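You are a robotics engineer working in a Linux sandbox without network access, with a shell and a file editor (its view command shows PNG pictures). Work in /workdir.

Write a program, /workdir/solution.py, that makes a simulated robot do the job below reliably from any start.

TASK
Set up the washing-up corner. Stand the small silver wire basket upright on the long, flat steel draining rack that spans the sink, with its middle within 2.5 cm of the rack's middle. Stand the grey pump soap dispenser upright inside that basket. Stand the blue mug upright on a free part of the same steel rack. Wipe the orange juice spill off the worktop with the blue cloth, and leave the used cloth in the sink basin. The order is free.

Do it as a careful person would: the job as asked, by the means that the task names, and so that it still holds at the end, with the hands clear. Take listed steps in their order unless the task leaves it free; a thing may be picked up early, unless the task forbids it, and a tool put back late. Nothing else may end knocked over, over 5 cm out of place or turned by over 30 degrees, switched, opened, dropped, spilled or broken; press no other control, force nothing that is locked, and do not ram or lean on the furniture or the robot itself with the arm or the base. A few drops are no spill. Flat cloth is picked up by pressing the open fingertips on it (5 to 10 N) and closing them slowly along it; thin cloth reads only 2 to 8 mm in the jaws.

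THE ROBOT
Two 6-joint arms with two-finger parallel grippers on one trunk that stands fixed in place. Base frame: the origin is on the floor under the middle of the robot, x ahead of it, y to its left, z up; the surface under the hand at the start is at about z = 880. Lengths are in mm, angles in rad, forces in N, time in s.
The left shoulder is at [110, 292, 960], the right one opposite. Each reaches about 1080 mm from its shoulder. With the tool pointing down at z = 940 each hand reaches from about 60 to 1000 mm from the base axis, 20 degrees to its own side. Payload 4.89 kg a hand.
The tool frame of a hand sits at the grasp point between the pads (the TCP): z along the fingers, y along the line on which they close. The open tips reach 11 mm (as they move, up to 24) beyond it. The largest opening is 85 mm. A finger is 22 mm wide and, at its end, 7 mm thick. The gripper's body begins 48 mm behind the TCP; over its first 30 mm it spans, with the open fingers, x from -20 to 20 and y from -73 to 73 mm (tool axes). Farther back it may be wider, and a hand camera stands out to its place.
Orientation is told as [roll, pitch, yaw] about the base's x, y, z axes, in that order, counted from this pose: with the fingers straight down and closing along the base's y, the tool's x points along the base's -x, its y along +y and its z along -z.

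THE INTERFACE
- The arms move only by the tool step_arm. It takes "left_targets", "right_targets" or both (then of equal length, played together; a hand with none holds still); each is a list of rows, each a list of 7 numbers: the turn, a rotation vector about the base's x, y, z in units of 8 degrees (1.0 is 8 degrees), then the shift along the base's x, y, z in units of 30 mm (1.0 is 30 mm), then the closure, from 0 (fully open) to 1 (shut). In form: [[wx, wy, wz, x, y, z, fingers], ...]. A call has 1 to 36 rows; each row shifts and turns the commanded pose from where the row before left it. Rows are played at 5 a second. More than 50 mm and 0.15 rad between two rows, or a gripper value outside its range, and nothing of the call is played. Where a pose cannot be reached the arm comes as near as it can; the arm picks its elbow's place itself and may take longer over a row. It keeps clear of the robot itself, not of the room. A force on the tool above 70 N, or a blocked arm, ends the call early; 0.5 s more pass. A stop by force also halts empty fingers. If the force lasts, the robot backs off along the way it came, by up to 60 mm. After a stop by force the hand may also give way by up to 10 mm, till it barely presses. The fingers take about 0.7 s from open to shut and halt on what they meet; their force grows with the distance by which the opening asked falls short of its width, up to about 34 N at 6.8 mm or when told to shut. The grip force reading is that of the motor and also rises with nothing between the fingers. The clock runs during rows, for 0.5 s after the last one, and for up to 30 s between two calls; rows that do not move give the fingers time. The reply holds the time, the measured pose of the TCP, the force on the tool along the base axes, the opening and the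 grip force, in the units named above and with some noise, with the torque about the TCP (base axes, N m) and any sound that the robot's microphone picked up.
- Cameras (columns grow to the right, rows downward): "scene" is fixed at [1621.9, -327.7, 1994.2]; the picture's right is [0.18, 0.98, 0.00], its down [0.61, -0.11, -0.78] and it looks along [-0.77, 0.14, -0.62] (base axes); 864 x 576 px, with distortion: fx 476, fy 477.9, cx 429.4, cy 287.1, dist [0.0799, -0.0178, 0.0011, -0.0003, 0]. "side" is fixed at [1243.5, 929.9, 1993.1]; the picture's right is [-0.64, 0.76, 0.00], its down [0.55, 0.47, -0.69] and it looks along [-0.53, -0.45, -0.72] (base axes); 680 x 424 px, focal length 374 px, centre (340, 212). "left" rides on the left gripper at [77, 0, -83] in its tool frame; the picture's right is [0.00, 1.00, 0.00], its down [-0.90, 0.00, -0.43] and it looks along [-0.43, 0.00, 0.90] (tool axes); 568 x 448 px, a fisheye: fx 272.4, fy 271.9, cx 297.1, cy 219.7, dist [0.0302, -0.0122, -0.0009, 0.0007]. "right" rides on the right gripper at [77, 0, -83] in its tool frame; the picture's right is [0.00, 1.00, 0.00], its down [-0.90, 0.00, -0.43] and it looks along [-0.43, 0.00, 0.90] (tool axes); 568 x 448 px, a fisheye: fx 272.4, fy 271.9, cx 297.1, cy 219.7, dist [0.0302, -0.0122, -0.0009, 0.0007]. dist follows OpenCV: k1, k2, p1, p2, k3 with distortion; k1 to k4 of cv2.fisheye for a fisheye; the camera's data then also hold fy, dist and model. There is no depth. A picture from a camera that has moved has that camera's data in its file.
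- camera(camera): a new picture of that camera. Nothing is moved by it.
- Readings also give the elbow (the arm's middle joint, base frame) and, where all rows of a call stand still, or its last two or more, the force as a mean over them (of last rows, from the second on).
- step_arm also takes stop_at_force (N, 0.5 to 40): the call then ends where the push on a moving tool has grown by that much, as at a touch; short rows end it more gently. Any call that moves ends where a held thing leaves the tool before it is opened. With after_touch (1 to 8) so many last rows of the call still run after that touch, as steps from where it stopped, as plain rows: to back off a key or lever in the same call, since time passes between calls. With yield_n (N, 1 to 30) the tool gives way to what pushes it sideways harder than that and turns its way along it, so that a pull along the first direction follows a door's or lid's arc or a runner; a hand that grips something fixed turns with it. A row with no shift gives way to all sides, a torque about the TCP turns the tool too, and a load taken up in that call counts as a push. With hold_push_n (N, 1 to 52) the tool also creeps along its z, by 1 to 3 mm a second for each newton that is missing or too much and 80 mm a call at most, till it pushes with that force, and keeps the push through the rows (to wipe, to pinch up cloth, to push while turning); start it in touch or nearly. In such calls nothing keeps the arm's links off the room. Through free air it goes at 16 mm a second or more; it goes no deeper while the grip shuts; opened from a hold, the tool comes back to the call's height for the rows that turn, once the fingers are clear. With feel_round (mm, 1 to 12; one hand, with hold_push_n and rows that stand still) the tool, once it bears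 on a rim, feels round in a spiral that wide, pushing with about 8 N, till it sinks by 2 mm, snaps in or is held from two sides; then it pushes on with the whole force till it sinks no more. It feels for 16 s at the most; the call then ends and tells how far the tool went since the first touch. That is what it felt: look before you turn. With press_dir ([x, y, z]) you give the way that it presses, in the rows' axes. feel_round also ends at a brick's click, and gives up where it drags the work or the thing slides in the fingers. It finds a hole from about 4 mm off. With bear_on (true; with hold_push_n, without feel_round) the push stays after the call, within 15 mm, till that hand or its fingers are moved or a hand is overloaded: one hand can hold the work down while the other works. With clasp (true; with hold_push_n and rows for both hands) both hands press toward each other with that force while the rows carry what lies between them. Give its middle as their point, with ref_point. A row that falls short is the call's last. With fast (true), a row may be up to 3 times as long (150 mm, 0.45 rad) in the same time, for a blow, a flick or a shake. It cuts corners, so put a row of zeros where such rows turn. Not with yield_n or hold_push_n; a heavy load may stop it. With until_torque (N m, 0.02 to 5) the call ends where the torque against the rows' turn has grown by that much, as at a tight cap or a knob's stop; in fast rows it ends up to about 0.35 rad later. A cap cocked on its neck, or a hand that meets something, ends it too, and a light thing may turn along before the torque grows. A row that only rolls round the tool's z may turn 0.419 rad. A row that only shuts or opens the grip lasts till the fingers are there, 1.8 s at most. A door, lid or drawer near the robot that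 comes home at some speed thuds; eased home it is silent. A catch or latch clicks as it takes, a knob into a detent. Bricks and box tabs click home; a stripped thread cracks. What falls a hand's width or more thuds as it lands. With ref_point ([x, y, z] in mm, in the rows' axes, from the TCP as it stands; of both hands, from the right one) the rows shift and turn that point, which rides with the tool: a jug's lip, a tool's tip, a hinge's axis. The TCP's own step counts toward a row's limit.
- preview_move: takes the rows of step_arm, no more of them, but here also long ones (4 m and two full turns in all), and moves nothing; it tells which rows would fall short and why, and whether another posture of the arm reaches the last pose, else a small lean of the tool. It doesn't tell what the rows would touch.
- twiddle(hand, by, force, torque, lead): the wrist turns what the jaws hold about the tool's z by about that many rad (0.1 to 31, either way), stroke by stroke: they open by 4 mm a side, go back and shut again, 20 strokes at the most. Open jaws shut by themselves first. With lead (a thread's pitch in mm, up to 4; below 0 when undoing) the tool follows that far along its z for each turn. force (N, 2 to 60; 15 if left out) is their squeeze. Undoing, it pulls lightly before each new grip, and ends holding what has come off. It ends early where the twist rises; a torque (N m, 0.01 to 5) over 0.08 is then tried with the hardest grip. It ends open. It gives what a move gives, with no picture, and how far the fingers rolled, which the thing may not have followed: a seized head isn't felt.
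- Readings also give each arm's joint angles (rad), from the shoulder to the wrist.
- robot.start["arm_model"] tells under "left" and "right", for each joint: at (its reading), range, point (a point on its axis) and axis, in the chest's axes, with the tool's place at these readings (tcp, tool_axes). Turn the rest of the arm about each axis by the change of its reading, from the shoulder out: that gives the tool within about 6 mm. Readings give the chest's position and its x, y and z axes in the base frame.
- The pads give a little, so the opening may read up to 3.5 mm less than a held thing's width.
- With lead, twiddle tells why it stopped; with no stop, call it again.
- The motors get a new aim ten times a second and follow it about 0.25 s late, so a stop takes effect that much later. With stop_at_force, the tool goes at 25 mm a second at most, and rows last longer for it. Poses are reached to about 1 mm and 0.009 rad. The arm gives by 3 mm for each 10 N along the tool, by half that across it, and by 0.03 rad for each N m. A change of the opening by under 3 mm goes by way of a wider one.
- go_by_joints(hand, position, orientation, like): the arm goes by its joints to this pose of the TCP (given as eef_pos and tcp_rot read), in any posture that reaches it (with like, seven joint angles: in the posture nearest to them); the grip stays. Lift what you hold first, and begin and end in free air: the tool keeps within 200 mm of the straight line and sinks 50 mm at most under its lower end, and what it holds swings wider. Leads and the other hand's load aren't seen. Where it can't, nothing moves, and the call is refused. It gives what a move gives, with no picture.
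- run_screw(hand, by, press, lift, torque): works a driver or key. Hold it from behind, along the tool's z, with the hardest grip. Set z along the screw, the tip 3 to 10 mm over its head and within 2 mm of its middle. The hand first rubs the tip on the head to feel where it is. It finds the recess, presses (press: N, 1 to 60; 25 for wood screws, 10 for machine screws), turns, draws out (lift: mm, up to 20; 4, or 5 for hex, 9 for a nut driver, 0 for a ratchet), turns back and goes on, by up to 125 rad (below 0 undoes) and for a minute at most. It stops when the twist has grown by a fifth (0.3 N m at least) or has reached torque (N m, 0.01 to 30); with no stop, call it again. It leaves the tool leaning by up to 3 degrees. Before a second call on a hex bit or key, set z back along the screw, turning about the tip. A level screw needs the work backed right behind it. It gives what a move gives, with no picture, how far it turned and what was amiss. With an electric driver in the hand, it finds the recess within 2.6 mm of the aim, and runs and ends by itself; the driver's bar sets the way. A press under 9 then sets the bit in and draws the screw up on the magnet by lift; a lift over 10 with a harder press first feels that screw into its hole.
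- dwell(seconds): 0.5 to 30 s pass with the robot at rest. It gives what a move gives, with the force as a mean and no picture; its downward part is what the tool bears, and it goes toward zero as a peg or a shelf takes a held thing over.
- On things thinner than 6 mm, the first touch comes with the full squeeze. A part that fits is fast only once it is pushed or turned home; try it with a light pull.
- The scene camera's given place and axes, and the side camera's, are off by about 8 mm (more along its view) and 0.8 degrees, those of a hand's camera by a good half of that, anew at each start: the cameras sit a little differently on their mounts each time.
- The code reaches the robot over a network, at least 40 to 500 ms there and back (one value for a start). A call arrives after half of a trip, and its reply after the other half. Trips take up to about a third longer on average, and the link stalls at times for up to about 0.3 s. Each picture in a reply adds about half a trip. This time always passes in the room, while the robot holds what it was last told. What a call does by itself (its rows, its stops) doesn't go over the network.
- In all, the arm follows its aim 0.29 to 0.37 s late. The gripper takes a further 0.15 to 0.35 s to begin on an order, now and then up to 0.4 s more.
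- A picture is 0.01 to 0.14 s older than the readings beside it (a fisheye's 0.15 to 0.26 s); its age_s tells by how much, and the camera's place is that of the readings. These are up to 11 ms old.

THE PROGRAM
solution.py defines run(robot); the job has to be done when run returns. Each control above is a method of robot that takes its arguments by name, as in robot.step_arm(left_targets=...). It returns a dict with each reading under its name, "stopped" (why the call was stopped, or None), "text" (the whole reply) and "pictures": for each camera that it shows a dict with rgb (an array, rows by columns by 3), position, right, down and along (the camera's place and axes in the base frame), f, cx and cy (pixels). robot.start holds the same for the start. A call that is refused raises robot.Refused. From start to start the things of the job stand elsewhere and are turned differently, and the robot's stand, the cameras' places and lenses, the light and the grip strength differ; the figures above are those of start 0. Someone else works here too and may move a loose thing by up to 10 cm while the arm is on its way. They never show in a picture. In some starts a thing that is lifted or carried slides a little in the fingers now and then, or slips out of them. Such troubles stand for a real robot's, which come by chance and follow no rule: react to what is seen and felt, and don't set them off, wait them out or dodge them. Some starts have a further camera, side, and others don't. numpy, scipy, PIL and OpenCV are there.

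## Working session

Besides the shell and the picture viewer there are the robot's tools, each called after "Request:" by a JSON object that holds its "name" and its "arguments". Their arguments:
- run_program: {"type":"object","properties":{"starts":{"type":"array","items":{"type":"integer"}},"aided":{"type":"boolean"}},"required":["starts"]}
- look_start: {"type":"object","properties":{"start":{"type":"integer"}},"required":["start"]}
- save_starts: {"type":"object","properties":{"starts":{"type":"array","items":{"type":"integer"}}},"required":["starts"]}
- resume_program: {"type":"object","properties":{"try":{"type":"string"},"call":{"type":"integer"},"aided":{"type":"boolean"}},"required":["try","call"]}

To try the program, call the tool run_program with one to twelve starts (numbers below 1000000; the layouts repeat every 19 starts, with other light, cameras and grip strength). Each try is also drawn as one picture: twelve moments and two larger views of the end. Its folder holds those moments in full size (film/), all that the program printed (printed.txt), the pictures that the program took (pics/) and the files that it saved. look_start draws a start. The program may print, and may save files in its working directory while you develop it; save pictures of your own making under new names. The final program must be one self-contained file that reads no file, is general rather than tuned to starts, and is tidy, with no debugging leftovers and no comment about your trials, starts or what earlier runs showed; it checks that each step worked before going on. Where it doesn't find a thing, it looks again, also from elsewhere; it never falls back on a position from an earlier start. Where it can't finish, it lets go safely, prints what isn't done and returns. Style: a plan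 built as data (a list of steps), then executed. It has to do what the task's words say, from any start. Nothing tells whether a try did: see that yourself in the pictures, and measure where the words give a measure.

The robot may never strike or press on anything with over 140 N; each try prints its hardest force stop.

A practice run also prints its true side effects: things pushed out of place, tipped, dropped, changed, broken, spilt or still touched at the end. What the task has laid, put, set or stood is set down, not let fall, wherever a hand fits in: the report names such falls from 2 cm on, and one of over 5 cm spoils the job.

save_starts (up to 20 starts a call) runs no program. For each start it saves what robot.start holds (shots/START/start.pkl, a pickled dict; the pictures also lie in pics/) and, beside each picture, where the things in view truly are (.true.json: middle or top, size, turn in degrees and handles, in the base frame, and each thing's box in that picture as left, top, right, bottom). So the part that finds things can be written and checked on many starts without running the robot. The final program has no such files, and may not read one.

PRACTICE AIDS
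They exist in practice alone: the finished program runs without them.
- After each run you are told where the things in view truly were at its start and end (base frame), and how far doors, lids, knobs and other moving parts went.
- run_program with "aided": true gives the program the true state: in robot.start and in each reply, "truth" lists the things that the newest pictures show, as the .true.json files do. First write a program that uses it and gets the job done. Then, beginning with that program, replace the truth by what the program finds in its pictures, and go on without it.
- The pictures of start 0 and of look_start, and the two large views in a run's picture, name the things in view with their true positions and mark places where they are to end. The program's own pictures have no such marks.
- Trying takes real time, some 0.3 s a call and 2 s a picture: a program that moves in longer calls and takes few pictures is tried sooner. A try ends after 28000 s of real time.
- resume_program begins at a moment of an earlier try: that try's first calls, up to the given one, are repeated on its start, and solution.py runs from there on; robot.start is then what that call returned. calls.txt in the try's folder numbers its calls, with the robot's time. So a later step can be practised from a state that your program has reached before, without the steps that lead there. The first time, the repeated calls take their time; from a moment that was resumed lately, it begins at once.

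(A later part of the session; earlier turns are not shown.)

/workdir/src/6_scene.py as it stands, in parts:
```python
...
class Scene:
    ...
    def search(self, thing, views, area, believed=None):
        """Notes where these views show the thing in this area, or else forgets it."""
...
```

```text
truly, at the end (base frame, mm): wire sponge basket top [819.0, 547.0, 854.0], turned 0.0 degrees; wire draining rack top [787.0, 545.0, 849.0], turned -90.0 degrees; soap dispenser middle [803.0, 548.0, 934.0], turned 0.0 degrees; mug middle [637.0, 535.0, 897.0], turned -45.0 degrees; dish cloth middle [665.0, 831.0, 702.0], its own corners [[624.0, 885.0, 685.0], [614.0, 817.0, 685.0], [687.0, 777.0, 683.0], [706.0, 833.0, 683.0]], 17% lying open; sink top [690.0, 880.0, 683.0], turned -90.0 degrees; soap pump middle [803.0, 544.0, 1048.0], slid to -0.0 (shut 0.0, open 12.0); pump collar middle [803.0, 548.0, 948.0], turned 0.0 degrees; outer shelf hook middle [937.0, 708.0, 1036.0], slid to 0.0 (shut 0.0, open -15.0); inner shelf hook middle [937.0, 748.0, 1036.0], slid to 0.0 (shut 0.0, open -40.0); steel flask middle [967.0, 630.0, 1021.0], turned -89.0 degrees; green spout cover middle [930.0, 846.0, 1057.0], turned to 175.9 degrees (shut 0.0, open 176.0); spout seal middle [978.0, 743.0, 1027.0], turned -90.0 degrees; sealing ring middle [985.0, 741.0, 1024.0], turned -90.0 degrees; tap spout middle [874.0, 934.0, 1063.0], turned to 0.0 degrees (shut 0.0, open -50.0); flask lid with green cover middle [989.0, 845.0, 1044.0], turned -91.0 degrees
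truly, parts that move: soap pump slides from 0 (shut) to 12 (open) mm: -0 at the start, -0 to -0 on the way, -0 at the end; yellow spout cover turns from 0 (shut) to 176 (open) degrees: -0 at the start, -0 to -0 on the way, -0 at the end; outer shelf hook slides from 0 (shut) to -15 (open) mm: 0 at the start, 0 to 0 on the way, 0 at the end; spray bottle trigger turns from 0 (shut) to 20 (open) degrees: -0 at the start, -0 to -0 on the way, -0 at the end; inner shelf hook slides from 0 (shut) to -40 (open) mm: 0 at the start, 0 to 0 on the way, 0 at the end; bottle holder slides from 0 (shut) to 350 (open) mm: 0.1 at the start, 0.1 to 0.1 on the way, 0.1 at the end; green spout cover turns from 0 (shut) to 176 (open) degrees: 175.9 at the start, 175.9 to 175.9 on the way, 175.9 at the end; tap spout turns from 0 (shut) to -50 (open) degrees: 0 at the start, 0 to 0 on the way, 0 at the end
stand the mug on a free part of the rack: the mug is no longer where it was
stand the mug on a free part of the rack: the mug has slipped in the fingers

start 20: the program ran to its end; ended at 447 s after 215 calls; force stops 0; side effects: none; picture: runs/009_start20/film.png
truly, at the start (base frame, mm): wire sponge basket top [325.0, 111.0, 884.0], turned -90.0 degrees; wire draining rack top [687.0, 545.0, 849.0], turned -90.0 degrees; soap dispenser middle [370.0, 20.0, 959.0], turned -90.0 degrees; mug middle [770.0, 302.0, 927.0], turned -90.0 degrees; dish cloth middle [449.0, -184.0, 896.0], its own corners [[412.0, -139.0, 881.0], [379.0, -215.0, 881.0], [521.0, -233.0, 881.0], [525.0, -63.0, 892.0]], 29% lying open; sink top [590.0, 880.0, 683.0], turned -90.0 degrees; soap pump middle [366.0, 20.0, 1073.0], slid to -0.0 (shut 0.0, open 12.0); pump collar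 middle [370.0, 20.0, 973.0], turned -90.0 degrees; bottle brush middle [553.0, 150.0, 912.0], turned -90.0 degrees; dish brush middle [557.0, -180.0, 900.0], turned -91.0 degrees; sponge middle [510.0, 350.0, 896.0]; side plate middle [690.0, 60.0, 890.0], turned -90.0 degrees; scouring pad middle [645.0, 245.0, 885.0], turned -86.0 degrees; tumbler middle [692.0, -300.0, 950.0], turned -90.0 degrees; spray bottle trigger middle [879.0, 66.0, 1105.0], turned to -0.0 degrees (shut 0.0, open 20.0); steel flask middle [867.0, 630.0, 1021.0], turned -89.0 degrees
truly, at the end (base frame, mm): wire sponge basket top [721.0, 548.0, 854.0], turned 0.0 degrees; wire draining rack top [687.0, 545.0, 849.0], turned -90.0 degrees; soap dispenser middle [705.0, 549.0, 934.0], turned 0.0 degrees; mug middle [531.0, 533.0, 897.0], turned -46.0 degrees; dish cloth middle [572.0, 827.0, 703.0], its own corners [[507.0, 865.0, 685.0], [521.0, 818.0, 686.0], [635.0, 797.0, 686.0], [611.0, 834.0, 683.0]], 18% lying open; sink top [590.0, 880.0, 683.0], turned -90.0 degrees; soap pump middle [705.0, 545.0, 1048.0], slid to -0.0 (shut 0.0, open 12.0); pump collar middle [705.0, 549.0, 948.0], turned 0.0 degrees; outer shelf hook middle [837.0, 708.0, 1036.0], slid to 0.0 (shut 0.0, open -15.0); steel flask middle [867.0, 630.0, 1021.0], turned -89.0 degrees; inner shelf hook middle [837.0, 748.0, 1036.0], slid to 0.0 (shut 0.0, open -40.0); green spout cover middle [830.0, 846.0, 1057.0], turned to 175.9 degrees (shut 0.0, open 176.0); spout seal middle [878.0, 743.0, 1027.0], turned -90.0 degrees; sealing ring middle [885.0, 741.0, 1024.0], turned -90.0 degrees; tap spout middle [774.0, 934.0, 1063.0], turned to 0.0 degrees (shut 0.0, open -50.0); flask lid with green cover middle [889.0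, 845.0, 1044.0], turned -91.0 degrees
truly, parts that move: soap pump slides from 0 (shut) to 12 (open) mm: -0 at the start, -0 to -0 on the way, -0 at the end; spray bottle trigger turns from 0 (shut) to 20 (open) degrees: -0 at the start, -0 to -0 on the way, -0 at the end; outer shelf hook slides from 0 (shut) to -15 (open) mm: 0 at the start, 0 to 0 on the way, 0 at the end; yellow cover release button slides from 0 (shut) to 3 (open) mm: -0 at the start, -0 to -0 on the way, -0 at the end; yellow spout cover turns from 0 (shut) to 176 (open) degrees: -0 at the start, -0 to -0 on the way, -0 at the end; bottle holder slides from 0 (shut) to 350 (open) mm: 0.1 at the start, 0.1 to 0.1 on the way, 0.1 at the end; inner shelf hook slides from 0 (shut) to -40 (open) mm: 0 at the start, 0 to 0 on the way, 0 at the end; green spout cover turns from 0 (shut) to 176 (open) degrees: 175.9 at the start, 175.9 to 175.9 on the way, 175.9 at the end

start 34: the program ran to its end; ended at 451 s after 235 calls; force stops 0; side effects: none; picture: runs/009_start34/film.png
truly, at the start (base frame, mm): wire sponge basket top [334.0, 107.0, 884.0], turned -90.0 degrees; wire draining rack top [686.0, 545.0, 849.0], turned -90.0 degrees; soap dispenser middle [370.0, 20.0, 959.0], turned -90.0 degrees; mug middle [770.0, 302.0, 927.0], turned -90.0 degrees; dish cloth middle [449.0, -184.0, 896.0], its own corners [[412.0, -139.0, 881.0], [379.0, -215.0, 881.0], [521.0, -233.0, 881.0], [525.0, -63.0, 892.0]], 29% lying open; sink top [590.0, 880.0, 683.0], turned -90.0 degrees; soap pump middle [366.0, 20.0, 1073.0], slid to -0.0 (shut 0.0, open 12.0); pump collar middle [370.0, 20.0, 973.0], turned -90.0 degrees; bottle brush middle [553.0, 150.0, 912.0],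 turned -90.0 degrees; sponge middle [510.0, 350.0, 896.0]; steel flask middle [867.0, 630.0, 1021.0], turned -89.0 degrees; side plate middle [690.0, 60.0, 890.0], turned -90.0 degrees; dish brush middle [557.0, -180.0, 900.0], turned -91.0 degrees; outer shelf hook middle [836.0, 708.0, 1036.0], slid to 0.0 (shut 0.0, open -15.0); inner shelf hook middle [836.0, 748.0, 1036.0], slid to 0.0 (shut 0.0, open -40.0); scouring pad middle [645.0, 245.0, 885.0], turned -86.0 degrees
truly, at the end (base frame, mm): wire sponge basket top [720.0, 547.0, 854.0], turned 0.0 degrees; wire draining rack top [687.0, 545.0, 849.0], turned -90.0 degrees; soap dispenser middle [704.0, 547.0, 934.0], turned 0.0 degrees; mug middle [531.0, 530.0, 897.0], turned -51.0 degrees; dish cloth middle [573.0, 829.0, 702.0], its own corners [[497.0, 880.0, 685.0], [526.0, 822.0, 685.0], [606.0, 787.0, 683.0], [611.0, 841.0, 683.0]], 18% lying open; sink top [590.0, 880.0, 683.0], turned -90.0 degrees; soap pump middle [704.0, 543.0, 1048.0], slid to -0.0 (shut 0.0, open 12.0); pump collar middle [704.0, 547.0, 948.0], turned 0.0 degrees; outer shelf hook middle [836.0, 708.0, 1036.0], slid to 0.0 (shut 0.0, open -15.0); steel flask middle [867.0, 630.0, 1021.0], turned -89.0 degrees; inner shelf hook middle [836.0, 748.0, 1036.0], slid to 0.0 (shut 0.0, open -40.0); green spout cover middle [830.0, 847.0, 1057.0], turned to 175.9 degrees (shut 0.0, open 176.0); spout seal middle [878.0, 743.0, 1027.0], turned -90.0 degrees; sealing ring middle [884.0, 741.0, 1024.0], turned -90.0 degrees; tap spout middle [773.0, 934.0, 1063.0], turned to 0.0 degrees (shut 0.0, open -50.0); flask lid with green cover middle [889.0, 846.0, 1044.0], turned -91.0 degrees
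truly, parts that move: soap pump slides from 0 (shut) to 12 (open) mm: -0 at the start, -0 to -0 on the way, -0 at the end; outer shelf hook slides from 0 (shut) to -15 (open) mm: 0 at the start, 0 to 0 on the way, 0 at the end; inner shelf hook slides from 0 (shut) to -40 (open) mm: 0 at the start, 0 to 0 on the way, 0 at the end; bottle holder slides from 0 (shut) to 350 (open) mm: 0.1 at the start, 0.1 to 0.1 on the way, 0.1 at the end; yellow spout cover turns from 0 (shut) to 176 (open) degrees: -0 at the start, -0 to -0 on the way, -0 at the end; spray bottle trigger turns from 0 (shut) to 20 (open) degrees: -0 at the start, -0 to -0 on the way, -0 at the end; yellow cover release button slides from 0 (shut) to 3 (open) mm: -0 at the start, -0 to -0 on the way, -0 at the end; green spout cover turns from 0 (shut) to 176 (open) degrees: 175.9 at the start, 175.9 to 175.9 on the way, 175.9 at the end
stand the mug on a free part of the rack: the mug is no longer where it was

start 21: the program ran to its end; ended at 451 s after 223 calls; force stops 0; side effects: none; picture: runs/009_start21/film.png
truly, at the start (base frame, mm): wire sponge basket top [355.0, 125.0, 884.0], turned -90.0 degrees; wire draining rack top [687.0, 545.0, 849.0], turned -90.0 degrees; soap dispenser middle [370.0, 20.0, 959.0], turned -90.0 degrees; mug middle [774.0, 389.0, 927.0], turned -167.0 degrees; dish cloth middle [449.0, -184.0, 896.0], its own corners [[412.0, -139.0, 881.0], [379.0, -215.0, 881.0], [521.0, -233.0, 881.0], [525.0, -63.0, 892.0]], 29% lying open; sink top [590.0, 880.0, 683.0], turned -90.0 degrees; soap pump middle [366.0, 20.0, 1073.0], slid to -0.0 (shut 0.0, open 12.0); pump collar middle [370.0, 20.0, 973.0], turned -90.0 degrees; dish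 brush middle [557.0, -180.0, 900.0], turned -91.0 degrees; bottle brush middle [553.0, 150.0, 912.0], turned -90.0 degrees; side plate middle [690.0, 60.0, 890.0], turned -90.0 degrees; sponge middle [510.0, 350.0, 896.0]; tumbler middle [692.0, -300.0, 950.0], turned -90.0 degrees; scouring pad middle [645.0, 245.0, 885.0], turned -86.0 degrees; spray bottle trigger middle [879.0, 66.0, 1105.0], turned to -0.0 degrees (shut 0.0, open 20.0); steel flask middle [867.0, 630.0, 1021.0], turned -89.0 degrees
truly, at the end (base frame, mm): wire sponge basket top [721.0, 549.0, 854.0], turned 1.0 degrees; wire draining rack top [687.0, 545.0, 849.0], turned -90.0 degrees; soap dispenser middle [705.0, 550.0, 934.0], turned 1.0 degrees; mug middle [508.0, 547.0, 897.0], turned 179.0 degrees; dish cloth middle [573.0, 833.0, 703.0], its own corners [[505.0, 885.0, 685.0], [526.0, 826.0, 685.0], [616.0, 817.0, 690.0], [607.0, 832.0, 683.0]], 17% lying open; sink top [590.0, 880.0, 683.0], turned -90.0 degrees; soap pump middle [705.0, 546.0, 1048.0], slid to -0.0 (shut 0.0, open 12.0); pump collar middle [705.0, 550.0, 948.0], turned 1.0 degrees; outer shelf hook middle [837.0, 708.0, 1036.0], slid to 0.0 (shut 0.0, open -15.0); steel flask middle [867.0, 630.0, 1021.0], turned -89.0 degrees; inner shelf hook middle [837.0, 748.0, 1036.0], slid to 0.0 (shut 0.0, open -40.0); green spout cover middle [830.0, 846.0, 1057.0], turned to 175.9 degrees (shut 0.0, open 176.0); spout seal middle [878.0, 743.0, 1027.0], turned -90.0 degrees; sealing ring middle [885.0, 741.0, 1024.0], turned -90.0 degrees; tap spout middle [774.0, 934.0, 1063.0], turned to 0.0 degrees (shut 0.0, open -50.0); flask lid with green cover middle [889.0, 845.0, 1044.0], turned -91.0 degrees
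truly, parts that move: soap pump slides from 0 (shut) to 12 (open) mm: -0 at the start, -0 to -0 on the way, -0 at the end; spray bottle trigger turns from 0 (shut) to 20 (open) degrees: -0 at the start, -0 to -0 on the way, -0 at the end; outer shelf hook slides from 0 (shut) to -15 (open) mm: 0 at the start, 0 to 0 on the way, 0 at the end; inner shelf hook slides from 0 (shut) to -40 (open) mm: 0 at the start, 0 to 0 on the way, 0 at the end; yellow cover release button slides from 0 (shut) to 3 (open) mm: -0 at the start, -0 to -0 on the way, -0 at the end; yellow spout cover turns from 0 (shut) to 176 (open) degrees: -0 at the start, -0 to -0 on the way, -0 at the end; bottle holder slides from 0 (shut) to 350 (open) mm: 0.1 at the start, 0.1 to 0.1 on the way, 0.1 at the end; green spout cover turns from 0 (shut) to 176 (open) degrees: 175.9 at the start, 175.9 to 175.9 on the way, 175.9 at the end

start 22: the program ran to its end; ended at 446 s after 232 calls; force stops 0; side effects: none; picture: runs/009_start22/film.png
truly, at the start (base frame, mm): wire sponge basket top [448.0, 140.0, 884.0], turned -90.0 degrees; wire draining rack top [787.0, 545.0, 849.0], turned -90.0 degrees; soap dispenser middle [470.0, 20.0, 959.0], turned -90.0 degrees; mug middle [933.0, 376.0, 927.0], turned 180.0 degrees; dish cloth middle [549.0, -184.0, 896.0], its own corners [[512.0, -139.0, 881.0], [479.0, -215.0, 881.0], [621.0, -233.0, 881.0], [625.0, -63.0, 892.0]], 29% lying open; sink top [690.0, 880.0, 683.0], turned -90.0 degrees; soap pump middle [466.0, 20.0, 1073.0], slid to -0.0 (shut 0.0, open 12.0); pump collar middle [470.0, 20.0, 973.0], turned -90.0 degrees; sponge middle [610.0, 350.0, 896.0]; bottle brush middle [653.0, 150.0, 912.0], turned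 -90.0 degrees; scouring pad middle [745.0, 245.0, 885.0], turned -86.0 degrees; dishwasher program dial middle [373.0, 108.0, 777.0], turned to 0.0 degrees (shut 0.0, open 240.0); dish brush middle [657.0, -180.0, 900.0], turned -91.0 degrees; yellow cover release button middle [944.0, 237.0, 1078.0], slid to -0.0 (shut 0.0, open 3.0)
truly, at the end (base frame, mm): wire sponge basket top [822.0, 546.0, 854.0], turned -1.0 degrees; wire draining rack top [787.0, 545.0, 849.0], turned -90.0 degrees; soap dispenser middle [804.0, 547.0, 934.0], turned -2.0 degrees; mug middle [603.0, 539.0, 897.0], turned -160.0 degrees; dish cloth middle [673.0, 832.0, 702.0], its own corners [[620.0, 887.0, 685.0], [625.0, 832.0, 687.0], [736.0, 799.0, 683.0], [714.0, 836.0, 683.0]], 16% lying open; sink top [690.0, 880.0, 683.0], turned -90.0 degrees; soap pump middle [804.0, 543.0, 1048.0], slid to -0.0 (shut 0.0, open 12.0); pump collar middle [804.0, 547.0, 948.0], turned -2.0 degrees; outer shelf hook middle [937.0, 708.0, 1036.0], slid to 0.0 (shut 0.0, open -15.0); steel flask middle [967.0, 630.0, 1021.0], turned -89.0 degrees; inner shelf hook middle [937.0, 748.0, 1036.0], slid to 0.0 (shut 0.0, open -40.0); green spout cover middle [930.0, 846.0, 1057.0], turned to 175.9 degrees (shut 0.0, open 176.0); spout seal middle [978.0, 743.0, 1027.0], turned -90.0 degrees; sealing ring middle [985.0, 741.0, 1024.0], turned -90.0 degrees; tap spout middle [874.0, 934.0, 1063.0], turned to 0.0 degrees (shut 0.0, open -50.0); flask lid with green cover middle [989.0, 845.0, 1044.0], turned -91.0 degrees
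truly, parts that move: soap pump slides from 0 (shut) to 12 (open) mm: -0 at the start, -0 to -0 on the way, -0 at the end; dishwasher program dial turns from 0 (shut) to 240 (open) degrees: 0 at the start, 0 to 0 on the way, 0 at the end; yellow cover release button slides from 0 (shut) to 3 (open) mm: -0 at the start, -0 to -0 on the way, -0 at the end; yellow spout cover turns from 0 (shut) to 176 (open) degrees: -0 at the start, -0 to -0 on the way, -0 at the end; outer shelf hook slides from 0 (shut) to -15 (open) mm: 0 at the start, 0 to 0 on the way, 0 at the end; spray bottle trigger turns from 0 (shut) to 20 (open) degrees: -0 at the start, -0 to -0 on the way, -0 at the end; inner shelf hook slides from 0 (shut) to -40 (open) mm: 0 at the start, 0 to 0 on the way, 0 at the end; bottle holder slides from 0 (shut) to 350 (open) mm: 0.1 at the start, 0.1 to 0.1 on the way, 0.1 at the end

start 28: the program ran to its end; ended at 406 s after 223 calls; force stops 0; side effects: none; picture: runs/009_start28/film.png
truly, at the start (base frame, mm): wire sponge basket top [320.0, 108.0, 884.0], turned -90.0 degrees; wire draining rack top [687.0, 545.0, 849.0], turned -90.0 degrees; soap dispenser middle [370.0, 20.0, 959.0], turned -90.0 degrees; mug middle [770.0, 302.0, 927.0], turned -90.0 degrees; dish cloth middle [449.0, -184.0, 896.0], its own corners [[412.0, -139.0, 881.0], [379.0, -215.0, 881.0], [521.0, -233.0, 881.0], [525.0, -63.0, 892.0]], 29% lying open; sink top [590.0, 880.0, 683.0], turned -90.0 degrees; soap pump middle [366.0, 20.0, 1073.0], slid to -0.0 (shut 0.0, open 12.0); pump collar middle [370.0, 20.0, 973.0], turned -90.0 degrees; steel flask middle [867.0, 630.0, 1021.0], turned -89.0 degrees; sponge middle [510.0, 350.0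, 896.0]; outer shelf hook middle [837.0, 708.0, 1036.0], slid to 0.0 (shut 0.0, open -15.0); dish brush middle [557.0, -180.0, 900.0], turned -91.0 degrees; inner shelf hook middle [837.0, 748.0, 1036.0], slid to 0.0 (shut 0.0, open -40.0); bottle brush middle [553.0, 150.0, 912.0], turned -90.0 degrees; side plate middle [690.0, 60.0, 890.0], turned -90.0 degrees; spout seal middle [878.0, 743.0, 1027.0], turned -90.0 degrees
truly, at the end (base frame, mm): wire sponge basket top [720.0, 548.0, 854.0], turned 1.0 degrees; wire draining rack top [687.0, 545.0, 849.0], turned -90.0 degrees; soap dispenser middle [702.0, 549.0, 934.0], turned 1.0 degrees; mug middle [536.0, 534.0, 897.0], turned -45.0 degrees; dish cloth middle [566.0, 827.0, 702.0], its own corners [[523.0, 871.0, 685.0], [518.0, 816.0, 686.0], [599.0, 791.0, 683.0], [613.0, 836.0, 683.0]], 16% lying open; sink top [590.0, 880.0, 683.0], turned -90.0 degrees; soap pump middle [703.0, 545.0, 1048.0], slid to -0.0 (shut 0.0, open 12.0); pump collar middle [702.0, 549.0, 948.0], turned 1.0 degrees; outer shelf hook middle [837.0, 708.0, 1036.0], slid to 0.0 (shut 0.0, open -15.0); inner shelf hook middle [837.0, 748.0, 1036.0], slid to 0.0 (shut 0.0, open -40.0); steel flask middle [867.0, 630.0, 1021.0], turned -89.0 degrees; green spout cover middle [830.0, 846.0, 1057.0], turned to 175.9 degrees (shut 0.0, open 176.0); spout seal middle [878.0, 743.0, 1027.0], turned -90.0 degrees; sealing ring middle [885.0, 741.0, 1024.0], turned -90.0 degrees; tap spout middle [774.0, 934.0, 1063.0], turned to 0.0 degrees (shut 0.0, open -50.0); flask lid with green cover middle [889.0, 845.0, 1044.0], turned -91.0 degrees
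truly, parts that move: soap pump slides from 0 (shut) to 12 (open) mm: -0 at the start, -0 to -0 on the way, -0 at the end; outer shelf hook slides from 0 (shut) to -15 (open) mm: 0 at the start, 0 to 0 on the way, 0 at the end; inner shelf hook slides from 0 (shut) to -40 (open) mm: 0 at the start, 0 to 0 on the way, 0 at the end; bottle holder slides from 0 (shut) to 350 (open) mm: 0.1 at the start, 0.1 to 0.1 on the way, 0.1 at the end; yellow cover release button slides from 0 (shut) to 3 (open) mm: -0 at the start, -0 to -0 on the way, -0 at the end; yellow spout cover turns from 0 (shut) to 176 (open) degrees: -0 at the start, -0 to -0 on the way, -0 at the end; spray bottle trigger turns from 0 (shut) to 20 (open) degrees: -0 at the start, -0 to -0 on the way, -0 at the end; green spout cover turns from 0 (shut) to 176 (open) degrees: 175.9 at the start, 175.9 to 175.9 on the way, 175.9 at the end

start 31: the program ran to its end; ended at 416 s after 214 calls; force stops 0; side effects: none; picture: runs/009_start31/film.png
truly, at the start (base frame, mm): wire sponge basket top [354.0, 123.0, 884.0], turned -90.0 degrees; wire draining rack top [687.0, 545.0, 849.0], turned -90.0 degrees; soap dispenser middle [370.0, 20.0, 959.0], turned -90.0 degrees; mug middle [836.0, 379.0, 927.0], turned -138.0 degrees; dish cloth middle [449.0, -184.0, 896.0], its own corners [[412.0, -139.0, 881.0], [379.0, -215.0, 881.0], [521.0, -233.0, 881.0], [525.0, -63.0, 892.0]], 29% lying open; sink top [590.0, 880.0, 683.0], turned -90.0 degrees; soap pump middle [366.0, 20.0, 1073.0], slid to -0.0 (shut 0.0, open 12.0); pump collar middle [370.0, 20.0, 973.0], turned -90.0 degrees; bottle brush middle [553.0, 150.0, 912.0], turned -90.0 degrees; side plate middle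 [690.0, 60.0, 890.0], turned -90.0 degrees; dish brush middle [557.0, -180.0, 900.0], turned -91.0 degrees; sponge middle [510.0, 350.0, 896.0]; scouring pad middle [645.0, 245.0, 885.0], turned -86.0 degrees; spray bottle trigger middle [879.0, 66.0, 1105.0], turned to -0.0 degrees (shut 0.0, open 20.0); spray bottle middle [885.0, 30.0, 1015.0], turned -80.0 degrees; tumbler middle [692.0, -300.0, 950.0], turned -90.0 degrees
truly, at the end (base frame, mm): wire sponge basket top [720.0, 548.0, 854.0], turned 0.0 degrees; wire draining rack top [687.0, 545.0, 849.0], turned -90.0 degrees; soap dispenser middle [706.0, 550.0, 934.0], turned -1.0 degrees; mug middle [504.0, 546.0, 897.0], turned 177.0 degrees; dish cloth middle [571.0, 828.0, 704.0], its own corners [[504.0, 881.0, 685.0], [524.0, 830.0, 686.0], [631.0, 804.0, 683.0], [610.0, 824.0, 684.0]], 16% lying open; sink top [590.0, 880.0, 683.0], turned -90.0 degrees; soap pump middle [706.0, 545.0, 1048.0], slid to -0.0 (shut 0.0, open 12.0); pump collar middle [706.0, 550.0, 948.0], turned -1.0 degrees; outer shelf hook middle [837.0, 708.0, 1036.0], slid to 0.0 (shut 0.0, open -15.0); steel flask middle [867.0, 630.0, 1021.0], turned -89.0 degrees; inner shelf hook middle [837.0, 748.0, 1036.0], slid to 0.0 (shut 0.0, open -40.0); green spout cover middle [830.0, 846.0, 1057.0], turned to 175.9 degrees (shut 0.0, open 176.0); spout seal middle [878.0, 743.0, 1027.0], turned -90.0 degrees; sealing ring middle [885.0, 741.0, 1024.0], turned -90.0 degrees; tap spout middle [774.0, 934.0, 1063.0], turned to 0.0 degrees (shut 0.0, open -50.0); flask lid with green cover middle [889.0, 845.0, 1044.0], turned -91.0 degrees
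truly, parts that move: soap pump slides from 0 (shut) to 12 (open) mm: -0 at the start, -0 to -0 on the way, -0 at the end; spray bottle trigger turns from 0 (shut) to 20 (open) degrees: -0 at the start, -0 to -0 on the way, -0 at the end; yellow cover release button slides from 0 (shut) to 3 (open) mm: -0 at the start, -0 to -0 on the way, -0 at the end; yellow spout cover turns from 0 (shut) to 176 (open) degrees: -0 at the start, -0 to -0 on the way, -0 at the end; outer shelf hook slides from 0 (shut) to -15 (open) mm: 0 at the start, 0 to 0 on the way, 0 at the end; bottle holder slides from 0 (shut) to 350 (open) mm: 0.1 at the start, 0.1 to 0.1 on the way, 0.1 at the end; inner shelf hook slides from 0 (shut) to -40 (open) mm: 0 at the start, 0 to 0 on the way, 0 at the end; green spout cover turns from 0 (shut) to 176 (open) degrees: 175.9 at the start, 175.9 to 175.9 on the way, 175.9 at the end

start 32: the program ran to its end; ended at 381 s after 213 calls; force stops 0; side effects: none; picture: runs/009_start32/film.png
truly, at the start (base frame, mm): wire sponge basket top [459.0, 8.0, 884.0], turned -90.0 degrees; wire draining rack top [687.0, 545.0, 849.0], turned -90.0 degrees; soap dispenser middle [370.0, 20.0, 959.0], turned -90.0 degrees; mug middle [768.0, 369.0, 927.0], turned 84.0 degrees; dish cloth middle [449.0, -184.0, 896.0], its own corners [[412.0, -139.0, 881.0], [379.0, -215.0, 881.0], [521.0, -233.0, 881.0], [525.0, -63.0, 892.0]], 29% lying open; sink top [590.0, 880.0, 683.0], turned -90.0 degrees; soap pump middle [366.0, 20.0, 1073.0], slid to -0.0 (shut 0.0, open 12.0); pump collar middle [370.0, 20.0, 973.0], turned -90.0 degrees; sponge middle [510.0, 350.0, 896.0]; dish brush middle [557.0, -180.0, 900.0], turned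 -91.0 degrees; bottle brush middle [553.0, 150.0, 912.0], turned -90.0 degrees; side plate middle [690.0, 60.0, 890.0], turned -90.0 degrees; scouring pad middle [645.0, 245.0, 885.0], turned -86.0 degrees; tumbler middle [692.0, -300.0, 950.0], turned -90.0 degrees; spray bottle trigger middle [879.0, 66.0, 1105.0], turned to -0.0 degrees (shut 0.0, open 20.0); dish rack middle [775.0, -260.0, 943.0], turned -90.0 degrees
truly, at the end (base frame, mm): wire sponge basket top [721.0, 548.0, 854.0], turned 1.0 degrees; wire draining rack top [687.0, 545.0, 849.0], turned -90.0 degrees; soap dispenser middle [704.0, 549.0, 934.0], turned 1.0 degrees; mug middle [503.0, 546.0, 897.0], turned -180.0 degrees; dish cloth middle [575.0, 827.0, 703.0], its own corners [[507.0, 862.0, 685.0], [521.0, 818.0, 686.0], [601.0, 785.0, 683.0], [630.0, 837.0, 683.0]], 17% lying open; sink top [590.0, 880.0, 683.0], turned -90.0 degrees; soap pump middle [704.0, 545.0, 1048.0], slid to -0.0 (shut 0.0, open 12.0); pump collar middle [704.0, 549.0, 948.0], turned 1.0 degrees; outer shelf hook middle [837.0, 708.0, 1036.0], slid to 0.0 (shut 0.0, open -15.0); steel flask middle [867.0, 630.0, 1021.0], turned -89.0 degrees; inner shelf hook middle [837.0, 748.0, 1036.0], slid to 0.0 (shut 0.0, open -40.0); green spout cover middle [830.0, 846.0, 1057.0], turned to 175.9 degrees (shut 0.0, open 176.0); spout seal middle [878.0, 743.0, 1027.0], turned -90.0 degrees; sealing ring middle [885.0, 741.0, 1024.0], turned -90.0 degrees; tap spout middle [774.0, 934.0, 1063.0], turned to 0.0 degrees (shut 0.0, open -50.0); flask lid with green cover middle [889.0, 845.0, 1044.0], turned -91.0 degrees
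truly, parts that move: soap pump slides from 0 (shut) to 12 (open) mm: -0 at the start, -0 to -0 on the way, -0 at the end; spray bottle trigger turns from 0 (shut) to 20 (open) degrees: -0 at the start, -0 to -0 on the way, -0 at the end; yellow cover release button slides from 0 (shut) to 3 (open) mm: -0 at the start, -0 to -0 on the way, -0 at the end; yellow spout cover turns from 0 (shut) to 176 (open) degrees: -0 at the start, -0 to -0 on the way, -0 at the end; outer shelf hook slides from 0 (shut) to -15 (open) mm: 0 at the start, 0 to 0 on the way, 0 at the end; bottle holder slides from 0 (shut) to 350 (open) mm: 0.1 at the start, 0.1 to 0.1 on the way, 0.1 at the end; inner shelf hook slides from 0 (shut) to -40 (open) mm: 0 at the start, 0 to 0 on the way, 0 at the end; green spout cover turns from 0 (shut) to 176 (open) degrees: 175.9 at the start, 175.9 to 175.9 on the way, 175.9 at the end

start 30: the program ran to its end; ended at 507 s after 222 calls; force stops 0; side effects: none; picture: runs/009_start30/film.png
truly, at the start (base frame, mm): wire sponge basket top [403.0, 133.0, 884.0], turned -90.0 degrees; wire draining rack top [687.0, 545.0, 849.0], turned -90.0 degrees; soap dispenser middle [370.0, 20.0, 959.0], turned -90.0 degrees; mug middle [826.0, 383.0, 927.0], turned 4.0 degrees; dish cloth middle [449.0, -184.0, 896.0], its own corners [[412.0, -139.0, 881.0], [379.0, -215.0, 881.0], [521.0, -233.0, 881.0], [525.0, -63.0, 892.0]], 29% lying open; sink top [590.0, 880.0, 683.0], turned -90.0 degrees; soap pump middle [366.0, 20.0, 1073.0], slid to -0.0 (shut 0.0, open 12.0); pump collar middle [370.0, 20.0, 973.0], turned -90.0 degrees; bottle brush middle [553.0, 150.0, 912.0], turned -90.0 degrees; sponge middle [510.0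, 350.0, 896.0]; steel flask middle [867.0, 630.0, 1021.0], turned -89.0 degrees; outer shelf hook middle [837.0, 708.0, 1036.0], slid to 0.0 (shut 0.0, open -15.0); side plate middle [690.0, 60.0, 890.0], turned -90.0 degrees; dish brush middle [557.0, -180.0, 900.0], turned -91.0 degrees; inner shelf hook middle [837.0, 748.0, 1036.0], slid to 0.0 (shut 0.0, open -40.0); scouring pad middle [645.0, 245.0, 885.0], turned -86.0 degrees
truly, at the end (base frame, mm): wire sponge basket top [722.0, 547.0, 854.0], turned 0.0 degrees; wire draining rack top [687.0, 545.0, 849.0], turned -90.0 degrees; soap dispenser middle [704.0, 547.0, 934.0], turned -1.0 degrees; mug middle [538.0, 535.0, 897.0], turned -37.0 degrees; dish cloth middle [569.0, 829.0, 704.0], its own corners [[502.0, 864.0, 685.0], [517.0, 817.0, 686.0], [607.0, 801.0, 683.0], [605.0, 839.0, 683.0]], 16% lying open; sink top [590.0, 880.0, 683.0], turned -90.0 degrees; soap pump middle [704.0, 543.0, 1048.0], slid to -0.0 (shut 0.0, open 12.0); pump collar middle [704.0, 547.0, 948.0], turned -1.0 degrees; outer shelf hook middle [837.0, 708.0, 1036.0], slid to 0.0 (shut 0.0, open -15.0); steel flask middle [867.0, 630.0, 1021.0], turned -89.0 degrees; inner shelf hook middle [837.0, 748.0, 1036.0], slid to 0.0 (shut 0.0, open -40.0); green spout cover middle [830.0, 846.0, 1057.0], turned to 175.9 degrees (shut 0.0, open 176.0); spout seal middle [878.0, 743.0, 1027.0], turned -90.0 degrees; sealing ring middle [885.0, 741.0, 1024.0], turned -90.0 degrees; tap spout middle [774.0, 934.0, 1063.0], turned to 0.0 degrees (shut 0.0, open -50.0); flask lid with green cover middle [889.0, 845.0, 1044.0], turned -91.0 degrees
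truly, parts that move: soap pump slides from 0 (shut) to 12 (open) mm: -0 at the start, -0 to -0 on the way, -0 at the end; outer shelf hook slides from 0 (shut) to -15 (open) mm: 0 at the start, 0 to 0 on the way, 0 at the end; inner shelf hook slides from 0 (shut) to -40 (open) mm: 0 at the start, 0 to 0 on the way, 0 at the end; bottle holder slides from 0 (shut) to 350 (open) mm: 0.1 at the start, 0.1 to 0.1 on the way, 0.1 at the end; yellow spout cover turns from 0 (shut) to 176 (open) degrees: -0 at the start, -0 to -0 on the way, -0 at the end; yellow cover release button slides from 0 (shut) to 3 (open) mm: -0 at the start, -0 to -0 on the way, -0 at the end; spray bottle trigger turns from 0 (shut) to 20 (open) degrees: -0 at the start, -0 to -0 on the way, -0 at the end; green spout cover turns from 0 (shut) to 176 (open) degrees: 175.9 at the start, 175.9 to 175.9 on the way, 175.9 at the end
```

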